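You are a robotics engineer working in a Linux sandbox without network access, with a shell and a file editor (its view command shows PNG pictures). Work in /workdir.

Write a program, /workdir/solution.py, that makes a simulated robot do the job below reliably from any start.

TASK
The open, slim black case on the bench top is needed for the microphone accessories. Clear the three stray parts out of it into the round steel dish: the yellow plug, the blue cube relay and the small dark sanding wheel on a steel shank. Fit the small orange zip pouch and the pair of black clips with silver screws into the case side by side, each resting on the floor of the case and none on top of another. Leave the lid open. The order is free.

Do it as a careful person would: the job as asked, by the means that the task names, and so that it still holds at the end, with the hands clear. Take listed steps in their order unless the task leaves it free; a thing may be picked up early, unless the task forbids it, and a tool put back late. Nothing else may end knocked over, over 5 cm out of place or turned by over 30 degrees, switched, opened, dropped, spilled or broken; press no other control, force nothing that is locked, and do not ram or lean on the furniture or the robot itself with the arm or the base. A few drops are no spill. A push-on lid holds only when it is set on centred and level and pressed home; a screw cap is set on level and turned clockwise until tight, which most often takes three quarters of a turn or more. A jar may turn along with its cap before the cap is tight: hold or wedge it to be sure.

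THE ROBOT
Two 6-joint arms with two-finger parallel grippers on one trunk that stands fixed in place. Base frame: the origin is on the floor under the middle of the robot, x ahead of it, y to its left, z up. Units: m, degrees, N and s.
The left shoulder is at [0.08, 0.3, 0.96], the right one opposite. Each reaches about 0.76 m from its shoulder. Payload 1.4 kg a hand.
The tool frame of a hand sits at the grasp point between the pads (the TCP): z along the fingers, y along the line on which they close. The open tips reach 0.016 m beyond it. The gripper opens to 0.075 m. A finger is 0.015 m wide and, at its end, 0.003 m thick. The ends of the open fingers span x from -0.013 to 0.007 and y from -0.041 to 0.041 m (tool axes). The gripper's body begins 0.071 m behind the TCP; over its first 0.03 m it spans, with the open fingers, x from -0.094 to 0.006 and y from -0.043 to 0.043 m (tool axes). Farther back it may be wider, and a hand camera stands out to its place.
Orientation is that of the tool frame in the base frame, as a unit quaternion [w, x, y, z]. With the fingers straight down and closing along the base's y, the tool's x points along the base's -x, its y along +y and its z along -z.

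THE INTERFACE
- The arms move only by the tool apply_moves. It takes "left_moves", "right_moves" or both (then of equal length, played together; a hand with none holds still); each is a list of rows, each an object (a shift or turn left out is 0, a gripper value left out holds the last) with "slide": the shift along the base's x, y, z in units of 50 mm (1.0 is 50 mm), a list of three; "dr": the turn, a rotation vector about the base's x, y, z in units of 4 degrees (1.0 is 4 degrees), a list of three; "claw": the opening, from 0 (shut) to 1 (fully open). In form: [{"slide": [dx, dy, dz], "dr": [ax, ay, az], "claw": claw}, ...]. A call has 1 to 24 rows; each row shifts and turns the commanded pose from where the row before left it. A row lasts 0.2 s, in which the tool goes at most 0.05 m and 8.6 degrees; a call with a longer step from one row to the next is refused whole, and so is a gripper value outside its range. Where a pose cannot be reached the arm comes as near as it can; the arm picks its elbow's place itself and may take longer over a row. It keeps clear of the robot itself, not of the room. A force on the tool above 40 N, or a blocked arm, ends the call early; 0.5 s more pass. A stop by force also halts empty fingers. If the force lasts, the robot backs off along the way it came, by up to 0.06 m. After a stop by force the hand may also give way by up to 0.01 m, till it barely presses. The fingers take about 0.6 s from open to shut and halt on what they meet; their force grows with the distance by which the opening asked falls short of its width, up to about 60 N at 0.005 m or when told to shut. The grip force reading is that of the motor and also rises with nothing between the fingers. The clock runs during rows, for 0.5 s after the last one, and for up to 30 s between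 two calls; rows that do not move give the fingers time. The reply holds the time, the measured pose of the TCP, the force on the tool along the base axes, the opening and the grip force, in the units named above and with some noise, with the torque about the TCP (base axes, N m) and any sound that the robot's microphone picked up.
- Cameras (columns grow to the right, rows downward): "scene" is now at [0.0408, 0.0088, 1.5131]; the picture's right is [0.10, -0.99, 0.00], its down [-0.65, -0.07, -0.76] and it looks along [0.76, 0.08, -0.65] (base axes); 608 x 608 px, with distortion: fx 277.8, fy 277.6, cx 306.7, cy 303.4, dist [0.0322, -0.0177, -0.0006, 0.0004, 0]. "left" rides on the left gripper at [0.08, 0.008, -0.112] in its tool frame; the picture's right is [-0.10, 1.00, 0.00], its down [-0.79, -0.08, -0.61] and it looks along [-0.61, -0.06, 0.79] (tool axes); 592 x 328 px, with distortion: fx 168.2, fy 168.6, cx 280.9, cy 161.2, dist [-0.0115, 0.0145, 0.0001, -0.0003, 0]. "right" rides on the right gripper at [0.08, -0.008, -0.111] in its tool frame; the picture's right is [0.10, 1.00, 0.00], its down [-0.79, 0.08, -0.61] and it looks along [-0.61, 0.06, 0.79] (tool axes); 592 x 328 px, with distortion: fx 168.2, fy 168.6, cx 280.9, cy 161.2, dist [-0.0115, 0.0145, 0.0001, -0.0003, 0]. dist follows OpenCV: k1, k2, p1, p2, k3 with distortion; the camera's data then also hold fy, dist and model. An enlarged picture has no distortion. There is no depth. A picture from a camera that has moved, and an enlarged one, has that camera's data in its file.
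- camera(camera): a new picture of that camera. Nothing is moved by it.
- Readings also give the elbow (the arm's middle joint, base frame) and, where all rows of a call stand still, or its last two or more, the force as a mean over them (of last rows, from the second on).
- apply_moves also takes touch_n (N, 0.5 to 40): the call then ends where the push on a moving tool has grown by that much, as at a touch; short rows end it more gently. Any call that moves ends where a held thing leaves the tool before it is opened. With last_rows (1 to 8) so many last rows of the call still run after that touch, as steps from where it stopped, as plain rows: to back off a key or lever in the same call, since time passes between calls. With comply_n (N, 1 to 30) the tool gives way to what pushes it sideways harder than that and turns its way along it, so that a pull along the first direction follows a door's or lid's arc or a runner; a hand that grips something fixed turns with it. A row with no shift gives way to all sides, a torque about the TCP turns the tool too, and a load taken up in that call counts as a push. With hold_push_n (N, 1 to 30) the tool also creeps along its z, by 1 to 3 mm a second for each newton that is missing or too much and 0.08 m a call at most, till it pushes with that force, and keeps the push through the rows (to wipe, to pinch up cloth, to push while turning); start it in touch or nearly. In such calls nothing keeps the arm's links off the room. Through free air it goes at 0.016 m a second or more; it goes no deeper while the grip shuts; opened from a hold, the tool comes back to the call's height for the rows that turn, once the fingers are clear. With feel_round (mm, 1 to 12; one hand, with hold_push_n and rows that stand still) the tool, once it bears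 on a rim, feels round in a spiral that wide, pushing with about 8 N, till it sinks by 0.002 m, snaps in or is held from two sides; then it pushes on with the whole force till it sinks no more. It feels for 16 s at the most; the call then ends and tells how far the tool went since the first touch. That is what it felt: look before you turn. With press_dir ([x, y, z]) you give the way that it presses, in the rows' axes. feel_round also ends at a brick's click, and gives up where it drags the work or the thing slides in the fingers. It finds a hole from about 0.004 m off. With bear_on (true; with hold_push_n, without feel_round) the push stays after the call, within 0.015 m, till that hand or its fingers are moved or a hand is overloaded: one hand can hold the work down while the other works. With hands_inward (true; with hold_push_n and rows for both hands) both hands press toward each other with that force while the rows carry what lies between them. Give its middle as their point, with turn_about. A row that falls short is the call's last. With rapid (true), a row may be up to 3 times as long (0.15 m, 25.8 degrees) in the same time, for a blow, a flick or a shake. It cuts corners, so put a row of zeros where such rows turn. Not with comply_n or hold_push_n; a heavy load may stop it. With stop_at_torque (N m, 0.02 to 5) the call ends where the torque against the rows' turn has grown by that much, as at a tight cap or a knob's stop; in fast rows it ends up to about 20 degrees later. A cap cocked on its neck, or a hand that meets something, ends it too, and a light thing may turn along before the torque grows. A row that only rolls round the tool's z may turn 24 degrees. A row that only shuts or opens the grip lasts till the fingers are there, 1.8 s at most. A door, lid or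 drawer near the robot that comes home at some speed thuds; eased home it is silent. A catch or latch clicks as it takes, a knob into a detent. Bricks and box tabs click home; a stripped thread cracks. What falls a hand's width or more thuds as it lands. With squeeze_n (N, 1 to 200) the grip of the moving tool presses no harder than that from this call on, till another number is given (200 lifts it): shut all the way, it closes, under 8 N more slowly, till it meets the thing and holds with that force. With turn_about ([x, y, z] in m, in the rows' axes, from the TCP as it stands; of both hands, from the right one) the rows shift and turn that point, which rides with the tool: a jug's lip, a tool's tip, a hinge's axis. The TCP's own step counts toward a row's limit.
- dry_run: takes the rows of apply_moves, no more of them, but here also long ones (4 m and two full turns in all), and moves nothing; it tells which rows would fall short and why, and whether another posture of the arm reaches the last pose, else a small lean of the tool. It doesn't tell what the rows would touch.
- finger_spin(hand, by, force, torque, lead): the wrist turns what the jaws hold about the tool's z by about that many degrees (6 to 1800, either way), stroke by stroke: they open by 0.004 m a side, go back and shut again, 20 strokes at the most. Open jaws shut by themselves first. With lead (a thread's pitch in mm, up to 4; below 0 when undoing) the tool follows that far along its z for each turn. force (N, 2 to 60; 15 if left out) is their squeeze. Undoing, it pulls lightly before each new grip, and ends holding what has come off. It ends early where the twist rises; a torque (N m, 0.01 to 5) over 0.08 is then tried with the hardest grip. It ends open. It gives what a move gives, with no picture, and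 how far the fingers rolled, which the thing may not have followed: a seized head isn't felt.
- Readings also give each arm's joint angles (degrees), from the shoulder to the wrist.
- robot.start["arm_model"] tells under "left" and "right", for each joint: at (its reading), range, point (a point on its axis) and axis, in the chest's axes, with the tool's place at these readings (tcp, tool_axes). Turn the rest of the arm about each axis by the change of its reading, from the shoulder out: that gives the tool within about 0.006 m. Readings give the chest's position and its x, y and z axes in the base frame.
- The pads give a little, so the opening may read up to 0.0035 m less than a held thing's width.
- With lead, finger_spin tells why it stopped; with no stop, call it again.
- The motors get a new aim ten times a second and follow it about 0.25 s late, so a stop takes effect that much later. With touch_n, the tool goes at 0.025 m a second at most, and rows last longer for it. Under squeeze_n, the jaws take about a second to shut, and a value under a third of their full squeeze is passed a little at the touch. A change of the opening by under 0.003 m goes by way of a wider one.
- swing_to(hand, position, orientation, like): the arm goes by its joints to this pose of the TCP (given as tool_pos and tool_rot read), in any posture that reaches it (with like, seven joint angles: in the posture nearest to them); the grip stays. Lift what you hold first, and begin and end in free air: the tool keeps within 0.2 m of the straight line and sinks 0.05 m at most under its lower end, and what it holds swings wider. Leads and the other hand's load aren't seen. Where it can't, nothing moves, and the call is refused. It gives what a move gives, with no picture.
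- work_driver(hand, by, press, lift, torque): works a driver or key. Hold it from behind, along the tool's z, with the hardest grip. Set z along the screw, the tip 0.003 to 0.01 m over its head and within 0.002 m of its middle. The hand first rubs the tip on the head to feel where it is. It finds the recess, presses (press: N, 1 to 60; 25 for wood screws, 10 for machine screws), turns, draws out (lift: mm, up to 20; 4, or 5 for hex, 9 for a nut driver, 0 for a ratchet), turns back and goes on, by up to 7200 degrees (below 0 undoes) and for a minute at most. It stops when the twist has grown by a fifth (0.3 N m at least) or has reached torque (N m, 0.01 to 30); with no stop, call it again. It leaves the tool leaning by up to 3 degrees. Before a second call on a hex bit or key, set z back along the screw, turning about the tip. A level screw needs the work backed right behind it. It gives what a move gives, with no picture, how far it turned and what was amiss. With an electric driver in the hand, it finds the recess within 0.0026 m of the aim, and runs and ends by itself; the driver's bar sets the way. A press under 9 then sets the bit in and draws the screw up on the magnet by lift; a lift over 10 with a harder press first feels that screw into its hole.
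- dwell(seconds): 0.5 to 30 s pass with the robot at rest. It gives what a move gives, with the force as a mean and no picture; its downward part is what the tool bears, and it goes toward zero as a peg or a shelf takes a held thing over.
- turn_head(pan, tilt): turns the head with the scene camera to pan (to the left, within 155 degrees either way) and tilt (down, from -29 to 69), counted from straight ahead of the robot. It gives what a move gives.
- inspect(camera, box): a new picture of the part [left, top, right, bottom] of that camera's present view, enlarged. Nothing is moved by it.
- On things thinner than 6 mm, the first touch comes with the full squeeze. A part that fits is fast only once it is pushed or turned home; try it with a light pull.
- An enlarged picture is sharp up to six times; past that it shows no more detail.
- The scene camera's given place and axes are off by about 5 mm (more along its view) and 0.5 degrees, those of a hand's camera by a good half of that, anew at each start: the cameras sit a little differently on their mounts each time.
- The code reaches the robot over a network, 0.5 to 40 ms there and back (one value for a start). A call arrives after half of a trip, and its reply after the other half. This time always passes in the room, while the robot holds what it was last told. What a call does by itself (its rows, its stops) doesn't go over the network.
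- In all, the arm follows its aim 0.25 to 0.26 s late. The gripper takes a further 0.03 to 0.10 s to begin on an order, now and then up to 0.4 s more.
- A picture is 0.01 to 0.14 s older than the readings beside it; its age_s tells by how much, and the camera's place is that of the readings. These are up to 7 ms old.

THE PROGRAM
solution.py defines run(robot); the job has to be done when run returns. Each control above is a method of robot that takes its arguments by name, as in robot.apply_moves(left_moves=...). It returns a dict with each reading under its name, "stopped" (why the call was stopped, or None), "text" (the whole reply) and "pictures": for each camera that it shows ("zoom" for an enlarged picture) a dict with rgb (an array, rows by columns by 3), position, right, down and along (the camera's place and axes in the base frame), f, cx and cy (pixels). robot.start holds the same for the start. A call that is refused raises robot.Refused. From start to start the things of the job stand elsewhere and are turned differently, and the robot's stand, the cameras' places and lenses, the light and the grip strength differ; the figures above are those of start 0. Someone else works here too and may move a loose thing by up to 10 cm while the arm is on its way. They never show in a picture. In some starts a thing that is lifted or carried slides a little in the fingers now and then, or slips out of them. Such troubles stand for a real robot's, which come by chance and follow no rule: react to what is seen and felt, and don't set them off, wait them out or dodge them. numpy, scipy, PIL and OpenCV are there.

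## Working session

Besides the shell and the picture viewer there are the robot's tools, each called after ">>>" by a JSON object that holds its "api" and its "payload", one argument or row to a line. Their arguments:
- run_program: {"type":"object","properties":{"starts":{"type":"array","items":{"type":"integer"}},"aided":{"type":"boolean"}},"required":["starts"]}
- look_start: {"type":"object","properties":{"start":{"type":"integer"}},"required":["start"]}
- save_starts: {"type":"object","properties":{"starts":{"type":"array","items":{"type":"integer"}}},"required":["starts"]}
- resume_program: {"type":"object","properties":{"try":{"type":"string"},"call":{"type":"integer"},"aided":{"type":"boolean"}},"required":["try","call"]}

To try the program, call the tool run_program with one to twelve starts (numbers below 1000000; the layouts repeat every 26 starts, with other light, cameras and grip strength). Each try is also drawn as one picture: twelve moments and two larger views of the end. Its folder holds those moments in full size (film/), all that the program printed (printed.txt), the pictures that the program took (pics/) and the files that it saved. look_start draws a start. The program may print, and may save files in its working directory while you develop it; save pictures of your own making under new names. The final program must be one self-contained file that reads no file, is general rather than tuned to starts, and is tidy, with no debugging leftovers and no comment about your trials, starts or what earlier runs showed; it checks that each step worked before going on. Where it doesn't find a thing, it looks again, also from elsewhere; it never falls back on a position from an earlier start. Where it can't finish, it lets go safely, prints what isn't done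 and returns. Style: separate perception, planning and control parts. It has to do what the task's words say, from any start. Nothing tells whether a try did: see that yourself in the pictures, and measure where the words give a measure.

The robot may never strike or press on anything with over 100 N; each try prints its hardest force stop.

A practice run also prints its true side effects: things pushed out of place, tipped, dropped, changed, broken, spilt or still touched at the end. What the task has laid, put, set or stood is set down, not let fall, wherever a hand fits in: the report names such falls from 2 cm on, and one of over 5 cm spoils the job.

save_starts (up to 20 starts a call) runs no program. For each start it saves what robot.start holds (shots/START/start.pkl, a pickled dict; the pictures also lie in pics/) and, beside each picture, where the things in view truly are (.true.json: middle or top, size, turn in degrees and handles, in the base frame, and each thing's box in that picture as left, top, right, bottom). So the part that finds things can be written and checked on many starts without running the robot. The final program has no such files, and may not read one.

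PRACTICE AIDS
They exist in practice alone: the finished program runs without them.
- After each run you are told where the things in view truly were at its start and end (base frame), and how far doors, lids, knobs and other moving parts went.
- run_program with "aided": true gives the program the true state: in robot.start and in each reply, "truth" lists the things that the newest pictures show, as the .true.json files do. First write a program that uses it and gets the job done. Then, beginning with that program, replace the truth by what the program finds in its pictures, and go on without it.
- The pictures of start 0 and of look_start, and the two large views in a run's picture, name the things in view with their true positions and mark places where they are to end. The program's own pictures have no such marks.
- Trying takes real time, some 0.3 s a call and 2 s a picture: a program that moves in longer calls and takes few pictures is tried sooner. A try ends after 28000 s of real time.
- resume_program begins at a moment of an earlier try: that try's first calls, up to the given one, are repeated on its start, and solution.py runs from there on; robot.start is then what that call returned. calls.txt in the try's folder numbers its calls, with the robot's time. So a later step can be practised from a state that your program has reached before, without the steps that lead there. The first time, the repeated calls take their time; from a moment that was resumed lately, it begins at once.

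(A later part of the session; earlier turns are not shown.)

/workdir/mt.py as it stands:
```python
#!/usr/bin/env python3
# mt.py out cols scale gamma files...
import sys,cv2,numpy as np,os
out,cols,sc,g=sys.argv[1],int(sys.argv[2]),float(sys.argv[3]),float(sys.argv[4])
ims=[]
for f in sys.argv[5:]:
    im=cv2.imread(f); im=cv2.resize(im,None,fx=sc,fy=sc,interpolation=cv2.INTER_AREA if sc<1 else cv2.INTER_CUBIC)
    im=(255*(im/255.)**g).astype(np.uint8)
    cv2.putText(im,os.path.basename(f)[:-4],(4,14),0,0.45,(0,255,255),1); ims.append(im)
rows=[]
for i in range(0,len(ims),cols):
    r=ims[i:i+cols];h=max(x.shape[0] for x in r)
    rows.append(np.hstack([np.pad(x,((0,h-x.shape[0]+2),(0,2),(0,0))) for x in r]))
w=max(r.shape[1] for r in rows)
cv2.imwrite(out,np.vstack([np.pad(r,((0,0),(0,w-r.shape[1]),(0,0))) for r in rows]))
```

```bash
cd /workdir && cat dev/reg0.py dev/reg1.py dev/kin0.py solution.py
```

```text
import sys,time; sys.path.insert(0,'dev')
from kin0 import *
import cv2
from scipy.optimize import least_squares
BZ=0.84
class View:
    def __init__(s,p):
        s.rgb=np.asarray(p['rgb']); s.p=np.array(p['position'],float)
        s.R=Rot.from_matrix(np.array([p['right'],p['down'],p['along']]).T).as_matrix()
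        s.f=np.array([p['f'],p.get('fy',p['f'])]); s.c=np.array([p['cx'],p['cy']]); s.dist=np.array(p.get('dist',np.zeros(5)),float)
    def project(s,X):
        d=(X-s.p)@s.R; z=np.maximum(d[...,2],1e-3); x=d[...,0]/z;y=d[...,1]/z
        k1,k2,p1,p2,k3=s.dist; r=np.minimum(x*x+y*y,5); g=1+r*(k1+r*k2)
        return np.stack([x*g+2*p1*x*y+p2*(r+2*x*x),y*g+p1*(r+2*y*y)+2*p2*x*y],-1)*s.f+s.c
X0,X1,Y0,Y1=0.42,1.0,-0.45,0.6
GX,GY=np.meshgrid(np.arange(X0,X1,0.001),np.arange(Y0,Y1,0.001),indexing='ij')
G=np.stack([GX,GY,np.full_like(GX,BZ)],-1)
def ortho(v):
    uv=v.project(G).astype('f');h,w=v.rgb.shape[:2]
    ok=(uv[...,0]>1)&(uv[...,0]<w-2)&(uv[...,1]>1)&(uv[...,1]<h-2)
    return cv2.remap(v.rgb,uv,None,cv2.INTER_CUBIC),ok
if __name__=='__main__':
    L=pickle.load(open('runs/004_start0/log.pkl','rb'))
    Z=[View(r['pictures']['zoom']) for n,k,r in L if n=='inspect'][:6]
    H=[View(r['pictures']['left']) for n,k,r in L if n=='camera' and k['camera']=='left'][2:]
    M=np.zeros(G.shape,np.uint8)
    for z in Z:
        o,ok=ortho(z);M[ok]=o[ok]
    T=[M]+[ortho(H[i])[0] for i in (0,1,8,10,14)]
    T=[(255*(t[::-1,::-1,::-1]/255.)**.7).astype(np.uint8)[100:,50:950] for t in T]
    cv2.imwrite('v/a.png',np.vstack([np.hstack(T[i:i+2]) for i in (0,2,4)]))
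from reg0 import *
def rays(v):
    h,w=v.rgb.shape[:2]; u=np.stack(np.meshgrid(np.arange(w),np.arange(h)),-1).astype(float)
    K=np.array([[v.f[0],0,v.c[0]],[0,v.f[1],v.c[1]],[0,0,1]])
    n=cv2.undistortPoints(u.reshape(-1,1,2),K,v.dist).reshape(h,w,2)
    return np.dstack([n,np.ones((h,w))])
def disk(r): return cv2.getStructuringElement(cv2.MORPH_ELLIPSE,(2*r+1,2*r+1))
def benchmask(rgb,ok,close):
    l=np.log(cv2.GaussianBlur(rgb.astype('f'),(0,0),1.2)+4); a=l[...,0]-l[...,1]; b=l[...,1]-l[...,2]
    c=ok&(a>0.2)&(a<0.7)&(b>0.1)&(b<0.7)&(l[...,0]>3.5)
    if c.sum()<500: return c&False
    ma,mb=np.median(a[c]),np.median(b[c])
    m=(ok&(abs(a-ma)<0.17)&(abs(b-mb)<0.25)&(l[...,0]>np.median(l[...,0][c])-0.9)).astype(np.uint8)
    m=cv2.morphologyEx(m,cv2.MORPH_OPEN,disk(1));m=cv2.morphologyEx(m,cv2.MORPH_CLOSE,disk(close))
    return cv2.erode(m,disk(3))>0
def band(g,m,s1=0.9,s2=5):
    m=m.astype('f'); f=lambda s: cv2.GaussianBlur(g*m,(0,0),s)/(cv2.GaussianBlur(m,(0,0),s)+1e-4)
    return np.clip(f(s1)-f(s2),-.15,.15)*m
def makemap(Z):
    S=np.zeros(GX.shape,'f');W=S.copy()
    for z in Z:
        o,ok=ortho(z);m=benchmask(o,ok,7)
        g=np.log(o.astype('f')@np.float32([.6,.4,0])+4);mf=m.astype('f')
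        S+=(g-cv2.GaussianBlur(g*mf,(0,0),25)/(cv2.GaussianBlur(mf,(0,0),25)+1e-4))*m;W+=m
    return S/np.maximum(W,1),W>0
def match(v,ry,M,rad,half=14):
    d=ry@v.R.T; t=(BZ-v.p[2])/np.minimum(d[...,2],-1e-3); X=v.p+d*t[...,None]
    mp=np.dstack([(X[...,1]-Y0)*1e3,(X[...,0]-X0)*1e3]).astype('f')
    ok=(cv2.remap(M[1].astype(np.uint8),mp,None,0)>0)&(-d[...,2]/np.linalg.norm(d,axis=2)>0.25)
    ref=band(cv2.remap(cv2.GaussianBlur(M[0],(0,0),1.0),mp,None,1),ok,1.1)
    m=benchmask(v.rgb,cv2.dilate(ok.astype(np.uint8),disk(rad))>0,4)
    cur=band(np.log(v.rgb.astype('f')@np.float32([.6,.4,0])+4),m); cur=np.pad(cur,rad)
    P=[];U=[];h,w=ok.shape
    for y in range(half,h-half,10):
        for x in range(half,w-half,10):
            if not ok[y,x] or ok[y-half:y+half+1,x-half:x+half+1].mean()<.7: continue
            r=cv2.matchTemplate(cur[y-half:y+half+1+2*rad,x-half:x+half+1+2*rad],ref[y-half:y+half+1,x-half:x+half+1],cv2.TM_CCORR_NORMED)
            _,s,_,(i,j)=cv2.minMaxLoc(r)
            if s<.55 or min(i,j)==0 or max(i,j)==2*rad: continue
            sp=lambda a,b,c:0.5*(a-c)/(a-2*b+c-1e-9)
            P.append(X[y,x]);U.append([x+i-rad+sp(*r[j,i-1:i+2]),y+j-rad+sp(*r[j-1:j+2,i])])
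    return np.array(P),np.array(U)
def locate(v,M):
    ry=rays(v);p0,R0=v.p.copy(),v.R.copy();x=np.zeros(6)
    def put(x): v.p=p0+x[:3];v.R=Rot.from_rotvec(x[3:]).as_matrix()@R0
    for rad in (34,8,3):
        P,U=match(v,ry,M,rad)
        if len(P)<8: return None
        def res(x): put(x);return np.r_[(v.project(P)-U).ravel(),x[:3]/.05,x[3:]/.3]
        for sc in ((8,3,1.5) if rad>10 else (1,.5)):
            o=least_squares(res,x,loss='cauchy',f_scale=sc,x_scale=[.01]*3+[.05]*3);x=o.x
        put(x)
    e=np.linalg.norm(v.project(P)-U,axis=1);g=e<1.2
    return P[g],U[g],len(P),np.median(e),np.sqrt(np.diag(np.linalg.inv(o.jac.T@o.jac)))
if __name__=='__main__':
  np.set_printoptions(suppress=True,linewidth=200,precision=1)
  for run in sys.argv[1:]:
    L=pickle.load(open(run+'/log.pkl','rb'))
    M=makemap([View(r['pictures']['zoom']) for n,k,r in L if n=='inspect'][:6])
    for n,k,r in L:
        if 'left_tool_pos' in r: last=r
        if n=='camera' and k['camera']=='left':
            v=View(r['pictures']['left']);p0,R0=v.p.copy(),v.R.copy();o=locate(v,M)
            if o is None: print('none');continue
            D=v.R@R0.T;tp=np.array(last['left_tool_pos']);Rt=quat(last['left_tool_rot'])
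            print(np.array(last['left_joint angles']).round(),len(o[0]),o[2],round(o[3],2),'dtcp',(v.p+D@(tp-p0)-tp)*1e3,'rot',Rot.from_matrix(D).as_rotvec(degrees=True),'tool',Rt.T@Rot.from_matrix(D).as_rotvec(degrees=True),'sd',o[4][:3]*1e3)
import numpy as np, pickle
from scipy.spatial.transform import Rotation as Rot
def rot(ax,deg): return Rot.from_euler(ax,deg,degrees=True).as_matrix()
DOWN=np.diag([-1.,1,-1])
class Kin:
    def __init__(s,model,chest):
        keep=[0,1,3,4,5,6]
        s.at=np.radians(model['at'])[keep]; s.lim=np.radians(model['range'])[keep]
        s.pt=np.array(model['point'])[keep]+chest; s.ax=np.array(model['axis'])[keep]; s.ax/=np.linalg.norm(s.ax,axis=1)[:,None]
        s.tcp=np.array(model['tcp'])+chest; s.R0=Rot.from_matrix(np.array(model['tool_axes']).T).as_matrix()
    def fk(s,q,full=False):
        R=np.eye(3);t=np.zeros(3);P=[];A=[]
        for p,a,d in zip(s.pt,s.ax,q-s.at):
            P.append(R@p+t);A.append(R@a)
            r=Rot.from_rotvec(a*d).as_matrix(); t=t+R@(p-r@p); R=R@r
        if full: return R@s.tcp+t,R@s.R0,np.array(P),np.array(A)
        return R@s.tcp+t,R@s.R0
    def ik(s,p,R,q=None):
        q=s.at.copy() if q is None else q.copy()
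        for i in range(80):
            x,r,P,A=s.fk(q,True)
            e=np.r_[p-x,0.2*Rot.from_matrix(R@r.T).as_rotvec()]
            if np.linalg.norm(e)<1e-5: break
            J=np.vstack([np.cross(A,x-P).T,0.2*A.T])
            dq=np.linalg.solve(J.T@J+1e-4*np.eye(6),J.T@e); q=q+dq*min(1,0.3/abs(dq).max())
            lo=s.lim[:,0]+0.05; lo[2]=np.radians(25)
            q=np.clip(q,lo,s.lim[:,1]-0.05)
        return q,np.linalg.norm(e)
def ori(p,tilt,roll,side=0,y0=0.3):
    az=np.degrees(np.arctan2(p[1]-y0,p[0]-0.06))
    return rot('z',az)@rot('y',-tilt)@rot('x',side)@DOWN@rot('z',roll)
def quat(q): return Rot.from_quat(np.roll(q,-1)).as_matrix()
import numpy as np, pickle
from scipy.spatial.transform import Rotation as Rot
def rot(ax,deg): return Rot.from_euler(ax,deg,degrees=True).as_matrix()
DOWN=np.diag([-1.,1,-1])
class Kin:
    def __init__(s,model,chest):
        keep=[0,1,3,4,5,6]
        s.at=np.radians(model['at'])[keep]; s.lim=np.radians(model['range'])[keep]
        s.pt=np.array(model['point'])[keep]+chest; s.ax=np.array(model['axis'])[keep]; s.ax/=np.linalg.norm(s.ax,axis=1)[:,None]
        s.tcp=np.array(model['tcp'])+chest; s.R0=Rot.from_matrix(np.array(model['tool_axes']).T).as_matrix()
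    def fk(s,q,full=False):
        R=np.eye(3);t=np.zeros(3);P=[];A=[]
        for p,a,d in zip(s.pt,s.ax,q-s.at):
            P.append(R@p+t);A.append(R@a)
            r=Rot.from_rotvec(a*d).as_matrix(); t=t+R@(p-r@p); R=R@r
        if full: return R@s.tcp+t,R@s.R0,np.array(P),np.array(A)
        return R@s.tcp+t,R@s.R0
    def ik(s,p,R,q=None):
        q=s.at.copy() if q is None else q.copy()
        for i in range(80):
            x,r,P,A=s.fk(q,True)
            e=np.r_[p-x,0.2*Rot.from_matrix(R@r.T).as_rotvec()]
            if np.linalg.norm(e)<1e-5: break
            J=np.vstack([np.cross(A,x-P).T,0.2*A.T])
            dq=np.linalg.solve(J.T@J+1e-4*np.eye(6),J.T@e); q=q+dq*min(1,0.3/abs(dq).max())
            lo=s.lim[:,0]+0.05; lo[2]=np.radians(25)
            q=np.clip(q,lo,s.lim[:,1]-0.05)
        return q,np.linalg.norm(e)
def ori(p,tilt,roll,side=0,y0=0.3):
    az=np.degrees(np.arctan2(p[1]-y0,p[0]-0.06))
    return rot('z',az)@rot('y',-tilt)@rot('x',side)@DOWN@rot('z',roll)
def quat(q): return Rot.from_quat(np.roll(q,-1)).as_matrix()
LOG=[]
POSES=[((0.42,0.22,1.03),25,0,0),((0.44,0.05,1.05),30,-70,0),((0.56,0.0,1.05),48,-70,0),((0.56,0.05,1.06),48,0,0),((0.56,0.15,1.05),35,70,0),((0.42,0.0,1.05),30,70,0),((0.38,0.0,0.93),10,0,0),((0.36,0.2,0.93),0,0,0)]
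def run(robot):
    def call(name,**k):
        r=getattr(robot,name)(**k); LOG.append((name,k,r)); return r
    LOG.append(('start',{},robot.start))
    S={}
    for h in('left','right'):
        K=Kin(robot.start['arm_model'][h],np.array(robot.start['chest position']))
        S[h]=dict(K=K,p=np.array(robot.start[h+'_tool_pos']),R=quat(robot.start[h+'_tool_rot']),q=K.at)
    def go(h,p,t,ro,si):
        st=S[h];K=st['K'];sg=1 if h=='left' else -1
        p=np.array(p)*[1,sg,1];R=ori(p,t,ro*sg,si*sg,0.3*sg)
        q,e=K.ik(np.array(p),R,st['q'])
        n=int(np.ceil(max(np.degrees(abs(q-st['q']).max())/5,1)))
        rows=[]
        for i in range(1,n+1):
            x,r=K.fk(st['q']+(q-st['q'])*i/n)
            rows.append({'slide':((x-st['p'])/0.05).tolist(),'dr':(Rot.from_matrix(r@st['R'].T).as_rotvec(degrees=True)/4).tolist()}); st['p'],st['R']=x,r
        st['q']=q; rows.append({'slide':[0,0,0]})
        for i in range(0,len(rows),24): r=call('apply_moves',**{h+'_moves':rows[i:i+24]})
    for h in S: go(h,(0.28,0.45,0.98),15,0,0)
    call('turn_head',pan=3,tilt=48)
    c=call('camera',camera='scene')['pictures']['scene'];f=c['f']
    for u in (-.60,-.04): call('inspect',camera='scene',box=[int(c['cx']+u*f),int(c['cy']-.33*f),int(c['cx']+(u+.57)*f),int(c['cy']+.24*f)])
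    for h in S:
        for i,a in enumerate(POSES):
            go(h,*a); call('camera',camera=h)
            if i in(1,5):
                c=LOG[-1][2]['pictures'][h]; call('inspect',camera=h,box=[int(c['cx']-70),int(c['cy']-50),int(c['cx']+70),int(c['cy']+28)])
        go(h,(0.28,0.45,0.98),15,0,0)
    pickle.dump(LOG,open('log.pkl','wb'))
```

View /workdir/v/a.png

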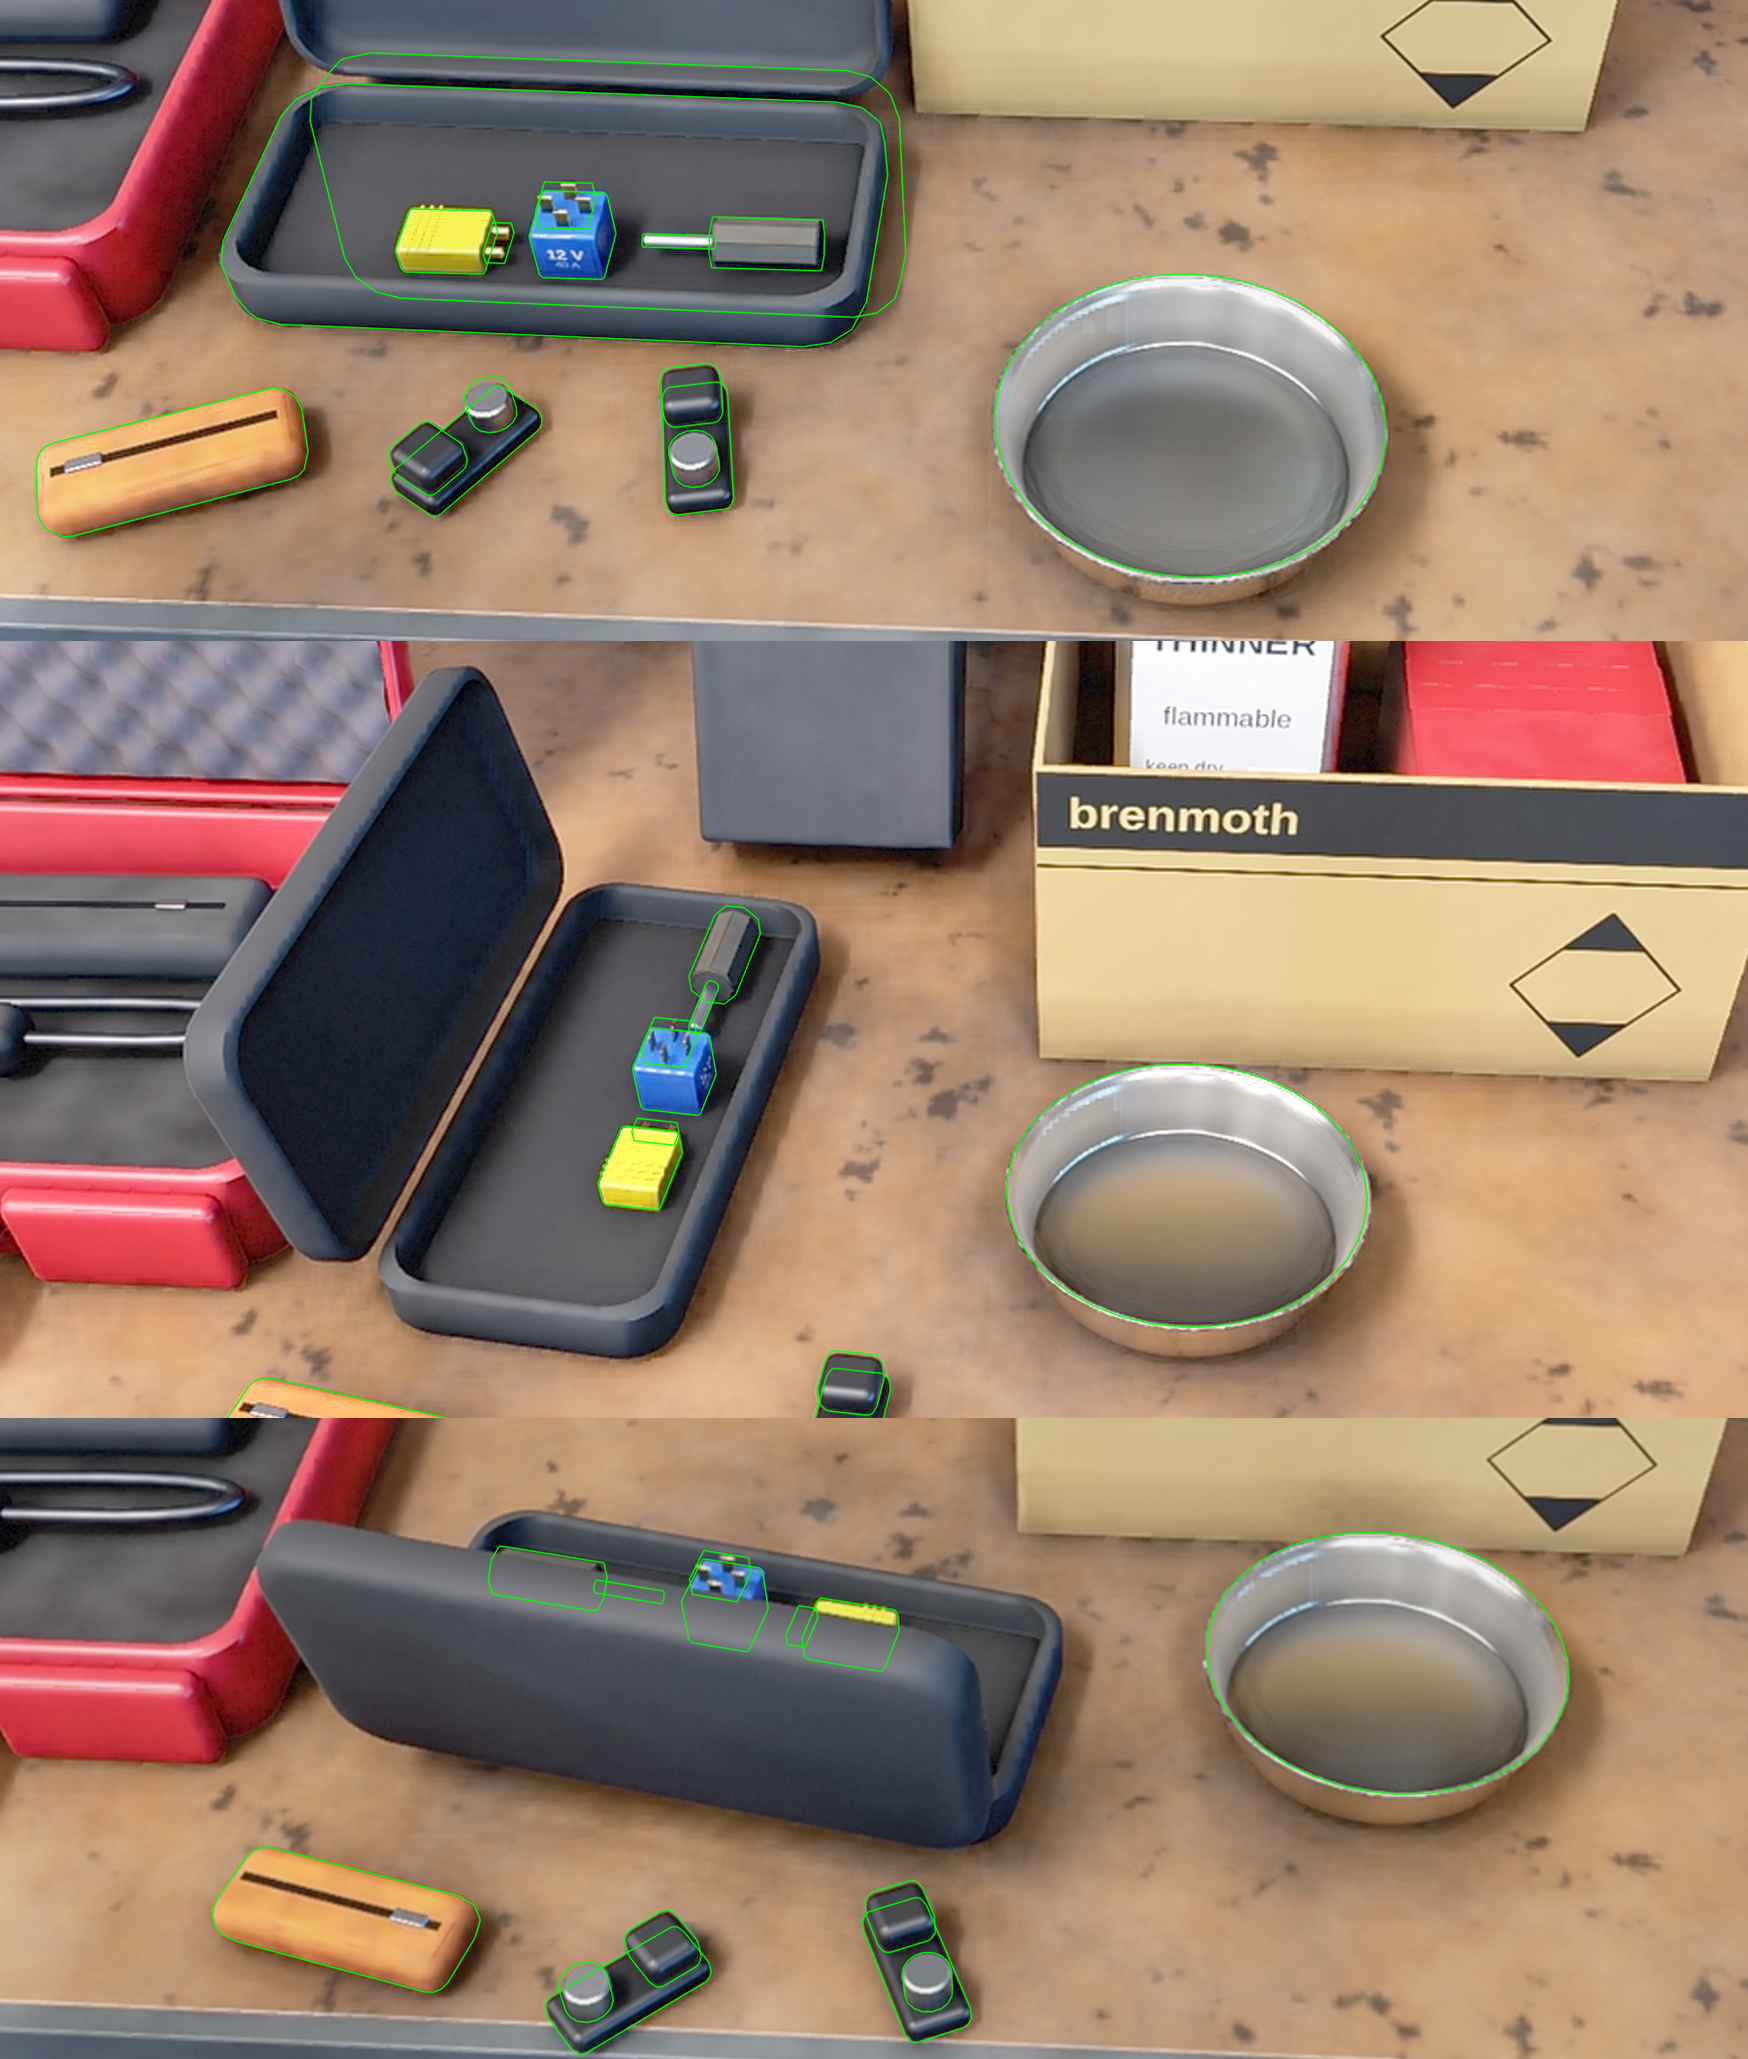

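```bash
cd /workdir && cat tab.py && python3 tab.py | head -40; ls runs/005_start3 runs/005_start3/pics | head -70
```

```text
import json,pickle,sys
for s in range(40):
    d=pickle.load(open(f'shots/{s}/start.pkl','rb'))
    T={}
    for c in ('scene','left','right'):
        for t in json.load(open(f'shots/{s}/pics/000_{c}.true.json'))['things']:
            T[(t['name'],tuple(t.get('centre',t.get('top'))))]=t
    print('==',s,d['head pan, tilt'],d['chest position'],d['left_tool_pos'],d['right_tool_pos'],d['pictures']['scene']['position'])
    for k,t in sorted(T.items()):
        if k[1][2]>0.7 and t['name'] in('flap wheel','steel parts dish','relay','power connector','zip pouch','microphone case','microphone clip','microphone case lid'):
            print('   ',t['name'],k[1],t.get('size'),t.get('yaw'),t.get('foot_top_z'),t.get('now',''))
== 0 [5.8, 40.6] [-0.0, 0.0001, 0.9599] [0.3972, 0.3, 0.8847] [0.3964, -0.3017, 0.8844] [0.0408 0.0088 1.5131]
    flap wheel (0.64, 0.123, 0.865) [0.075, 0.022, 0.022] -90.0 [0.854, 0.876] 
    microphone case (0.665, 0.2, 0.854) [0.24, 0.095] -91.0 None 
    microphone case (0.665, 0.2, 0.855) [0.27, 0.125, 0.03] -91.0 [0.84, 0.87] 
    microphone case lid (0.755, 0.198, 0.929) None None None 100.0
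    microphone clip (0.485, 0.189, 0.853) [0.06, 0.026, 0.026] 117.0 [0.84, 0.866] 
    microphone clip (0.486, 0.08, 0.853) [0.06, 0.026, 0.026] 148.0 [0.84, 0.866] 
    power connector (0.64, 0.245, 0.861) [0.036, 0.026, 0.014] -90.0 [0.854, 0.868] 
    relay (0.64, 0.19, 0.867) [0.028, 0.028, 0.026] -90.0 [0.854, 0.88] 
    steel parts dish (0.636, -0.134, 0.861) [0.15, 0.146, 0.042] 65.0 [0.84, 0.882] 
    zip pouch (0.501, 0.299, 0.851) [0.1, 0.04, 0.022] 20.0 [0.84, 0.862] 
== 1 [11.2, 54.4] [0.0001, -0.0002, 0.96] [0.3963, 0.3007, 0.8842] [0.398, -0.3008, 0.8844] [0.0273 0.0145 1.4935]
    flap wheel (0.64, 0.173, 0.865) [0.075, 0.022, 0.022] -90.0 [0.854, 0.876] 
    microphone case (0.665, 0.25, 0.854) [0.24, 0.095] -91.0 None 
    microphone case (0.665, 0.25, 0.855) [0.27, 0.125, 0.03] -91.0 [0.84, 0.87] 
    microphone case lid (0.755, 0.248, 0.929) None None None 100.0
    microphone clip (0.504, 0.232, 0.853) [0.06, 0.026, 0.026] -26.0 [0.84, 0.866] 
    microphone clip (0.531, 0.137, 0.853) [0.06, 0.026, 0.026] 35.0 [0.84, 0.866] 
    power connector (0.64, 0.295, 0.861) [0.036, 0.026, 0.014] -90.0 [0.854, 0.868] 
    relay (0.64, 0.24, 0.867) [0.028, 0.028, 0.026] -90.0 [0.854, 0.88] 
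    steel parts dish (0.573, -0.122, 0.861) [0.15, 0.146, 0.042] -179.0 [0.84, 0.882] 
    zip pouch (0.508, 0.346, 0.851) [0.1, 0.04, 0.022] 82.0 [0.84, 0.862] 
== 2 [7.4, 59.1] [-0.0, -0.0003, 0.96] [0.3982, 0.3007, 0.8853] [0.3974, -0.3007, 0.8845] [0.0229 0.0089 1.4876]
    flap wheel (0.64, 0.123, 0.865) [0.075, 0.022, 0.022] -90.0 [0.854, 0.876] 
    microphone case (0.665, 0.2, 0.854) [0.24, 0.095] -91.0 None 
    microphone case (0.665, 0.2, 0.855) [0.27, 0.125, 0.03] -91.0 [0.84, 0.87] 
    microphone case lid (0.755, 0.198, 0.929) None None None 100.0
    microphone clip (0.488, 0.09, 0.853) [0.06, 0.026, 0.026] -9.0 [0.84, 0.866] 
    microphone clip (0.489, 0.182, 0.853) [0.06, 0.026, 0.026] -27.0 [0.84, 0.866] 
    power connector (0.64, 0.245, 0.861) [0.036, 0.026, 0.014] -90.0 [0.854, 0.868] 
    relay (0.64, 0.19, 0.867) [0.028, 0.028, 0.026] -90.0 [0.854, 0.88] 
    steel parts dish (0.586, -0.128, 0.861) [0.15, 0.146, 0.042] -17.0 [0.84, 0.882] 
    zip pouch (0.506, 0.288, 0.851) [0.1, 0.04, 0.022] 164.0 [0.84, 0.862] 
== 3 [7.3, 49.7] [0.0, 0.0001, 0.96] [0.397, 0.3007, 0.8863] [0.3978, -0.2998, 0.8853] [0.0329 0.0101 1.4997]
    flap wheel (0.62, 0.171, 0.864) [0.075, 0.022, 0.022] -93.0 [0.85, 0.879] 
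    microphone case (0.654, 0.247, 0.854) [0.24, 0.095] -94.0 None 
    microphone case (0.654, 0.247, 0.855) [0.27, 0.125, 0.03] -94.0 [0.84, 0.87] 
    microphone case lid (0.744, 0.24, 0.929) None None None 99.8
    microphone clip (0.506, 0.164, 0.853) [0.06, 0.026, 0.026] -59.0 [0.84, 0.866] 
    microphone clip (0.511, 0.246, 0.853) [0.06, 0.026, 0.026] -45.0 [0.84, 0.866] 
runs/005_start3:
calls.txt
film
film.png
log.pkl
pics
printed.txt
solution.py

runs/005_start3/pics:
000_left.json
000_left.png
000_right.json
000_right.png
000_scene.json
000_scene.png
005_scene.json
005_scene.png
006_zoom.json
006_zoom.png
007_zoom.json
007_zoom.png
009_left.json
009_left.png
012_left.json
012_left.png
013_zoom.json
013_zoom.png
015_left.json
015_left.png
018_left.json
018_left.png
020_left.json
020_left.png
023_left.json
023_left.png
024_zoom.json
024_zoom.png
026_left.json
026_left.png
029_left.json
029_left.png
033_right.json
033_right.png
035_right.json
035_right.png
036_zoom.json
036_zoom.png
039_right.json
039_right.png
041_right.json
041_right.png
044_right.json
044_right.png
046_right.json
046_right.png
047_zoom.json
047_zoom.png
050_right.json
050_right.png
052_right.json
052_right.pngTraceback (most recent call last):
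  File "/workdir/tab.py", line 11, in <module>
    print('   ',t['name'],k[1],t.get('size'),t.get('yaw'),t.get('foot_top_z'),t.get('now',''))
    ~~~~~^^^^^^^^^^^^^^^^^^^^^^^^^^^^^^^^^^^^^^^^^^^^^^^^^^^^^^^^^^^^^^^^^^^^^^^^^^^^^^^^^^^^^
BrokenPipeError: [Errno 32] Broken pipe
```

```bash
cd /workdir && cat > dev/lay.py <<'E'
import json,pickle
def layout(s):
    T={}
    for c in ('scene','left','right'):
        for t in json.load(open(f'/workdir/shots/{s}/pics/000_{c}.true.json'))['things']:
            T[(t['name'],tuple(t.get('centre',t.get('top'))))]=t
    return list(T.values())
if __name__=='__main__':
  for s in list(range(26))+[26,31,36,39]:
    o=f'{s:2d} '
    T=layout(s)
    for nm,ab in(('microphone case','C'),('steel parts dish','D'),('zip pouch','P'),('microphone clip','c'),('flap wheel','w')):
        for t in T:
            if t['name']==nm and 'centre' in t and t['centre'][2]>.8 and not(ab=='P' and t['size'][0]>.15):
                o+=f"{ab}({t['centre'][0]*1e3:.0f},{t['centre'][1]*1e3:.0f}"+(f",{t['yaw']:.0f}) " if ab!='D' else ') ')
    print(o)
  for s in (13,10,5):
    print(s,[(t['name'],t.get('centre',t.get('top')),t.get('size'),t.get('yaw')) for t in layout(s) if t.get('centre',t.get('top'))[2]>.8 and t['name'] not in('microphone case','steel parts dish','microphone clip','flap wheel','relay','power connector')])
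E
python3 dev/lay.py
```

```text
 0 C(665,200,-91) D(636,-134) P(501,299,20) c(486,80,148) c(485,189,117) w(640,123,-90) 
 1 C(665,250,-91) D(573,-122) P(508,346,82) c(531,137,35) c(504,232,-26) w(640,173,-90) 
 2 C(665,200,-91) D(586,-128) P(506,288,164) c(488,90,-9) c(489,182,-27) w(640,123,-90) 
 3 C(654,247,-94) D(513,-4) P(510,340,159) c(506,164,-59) c(511,246,-45) w(620,171,-93) 
 4 C(665,200,-91) D(606,-58) P(542,323,97) c(503,82,-176) c(493,220,-153) w(640,123,-90) 
 5 C(669,83,92) D(570,-178) P(501,241,-28) c(528,17,-165) c(513,113,168) 
 6 C(665,250,-91) D(593,-43) P(516,374,43) c(553,126,15) c(540,210,-1) w(640,173,-90) 
 7 C(665,150,-91) D(538,-138) P(473,242,89) c(534,57,120) c(496,121,-8) w(640,73,-90) 
 8 C(665,200,-91) D(546,-169) P(539,295,129) c(548,83,-107) c(490,183,-9) w(640,123,-90) 
 9 C(665,200,-91) D(596,-174) P(514,298,-160) c(517,77,168) c(541,200,33) w(640,123,-90) 
10 C(635,206,98) D(616,-104) P(487,330,-112) c(489,97,162) c(481,175,-74) 
11 C(665,200,-91) D(569,-171) P(490,319,100) c(542,123,43) c(552,200,-87) w(640,123,-90) 
12 C(665,250,-91) D(608,-101) P(500,362,93) c(492,157,-12) c(468,233,-88) w(640,173,-90) 
13 C(696,241,-7) D(629,-13) P(503,309,78) c(522,118,175) c(477,198,62) w(771,208,-6) 
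14 C(635,159,-92) D(629,-112) P(519,271,70) c(498,75,78) c(484,147,-22) w(609,82,-91) 
15 C(641,172,79) D(637,-103) P(505,302,-104) c(496,80,-156) c(481,188,131) w(679,244,80) 
16 C(665,200,-91) D(591,-76) P(502,328,87) c(492,97,60) c(521,183,-21) w(640,123,-90) 
17 C(645,191,-82) D(616,-64) P(494,287,-8) c(530,104,111) c(501,197,-157) w(632,111,-81) 
18 C(665,150,-91) D(629,-94) P(513,226,25) c(541,68,2) c(525,134,-111) w(640,73,-90) 
19 C(634,229,-88) D(563,-63) P(494,362,67) c(490,141,-14) c(481,237,-146) w(614,150,-87) 
20 C(651,197,99) D(574,-152) P(500,281,13) c(504,114,-29) c(479,220,6) 
21 C(665,150,-91) D(525,-228) P(519,238,170) c(549,35,-166) c(554,165,-15) w(640,73,-90) 
22 C(665,250,-91) D(539,-19) P(526,378,112) c(545,175,-169) c(540,266,-34) w(640,173,-90) 
23 C(665,150,-91) D(528,-195) P(514,222,167) c(503,20,-63) c(499,134,-167) w(640,73,-90) 
24 C(695,148,3) D(609,-166) P(520,250,-90) c(484,48,163) c(491,145,-27) w(774,129,4) 
25 C(696,156,1) D(537,-159) P(518,314,50) c(496,68,-25) c(495,219,24) w(774,134,2) 
26 C(665,200,-91) D(636,-134) P(501,299,20) c(486,80,148) c(485,189,117) w(640,123,-90) 
31 C(669,83,92) D(570,-178) P(501,241,-28) c(528,17,-165) c(513,113,168) 
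36 C(635,206,98) D(616,-104) P(487,330,-112) c(489,97,162) c(481,175,-74) 
39 C(696,241,-7) D(629,-13) P(503,309,78) c(522,118,175) c(477,198,62) w(771,208,-6) 
13 [('zip pouch', [0.503, 0.309, 0.851], [0.1, 0.04, 0.022], 78.0), ('borescope case right catch', [0.553, 0.488, 0.873], None, None), ('microphone case lid', [0.707, 0.331, 0.929], None, None), ('borescope case left catch', [0.553, 0.632, 0.873], None, None)]
10 [('zip pouch', [0.487, 0.33, 0.851], [0.1, 0.04, 0.022], -112.0), ('microphone case lid', [0.546, 0.194, 0.929], None, None), ('borescope case right catch', [0.553, 0.488, 0.873], None, None), ('borescope case left catch', [0.553, 0.632, 0.873], None, None), ('borescope case', [0.718, 0.56, 0.867], [0.39, 0.264, 0.055], -90.0), ('borescope', [0.708, 0.562, 0.868], [0.315, 0.075, 0.028], -87.0)]
5 [('zip pouch', [0.501, 0.241, 0.851], [0.1, 0.04, 0.022], -28.0), ('borescope case right catch', [0.553, 0.438, 0.873], None, None), ('microphone case lid', [0.579, 0.079, 0.929], None, None), ('borescope case left catch', [0.553, 0.582, 0.873], None, None), ('borescope case', [0.718, 0.51, 0.867], [0.39, 0.264, 0.055], -90.0), ('borescope', [0.708, 0.512, 0.868], [0.315, 0.075, 0.028], -87.0), ('zip pouch', [0.79, 0.48, 0.866], [0.2, 0.06, 0.025], -88.0)]
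```

```bash
cd /workdir && python3 mt.py v/b.png 3 1 0.7 runs/005_start15/pics/0{09,12,15,18,20,23,26,29}_left.png runs/005_start15/pics/013_zoom.png runs/005_start15/pics/0{33,35,39,41,44,46}_right.png
```

```text
(no output)
```

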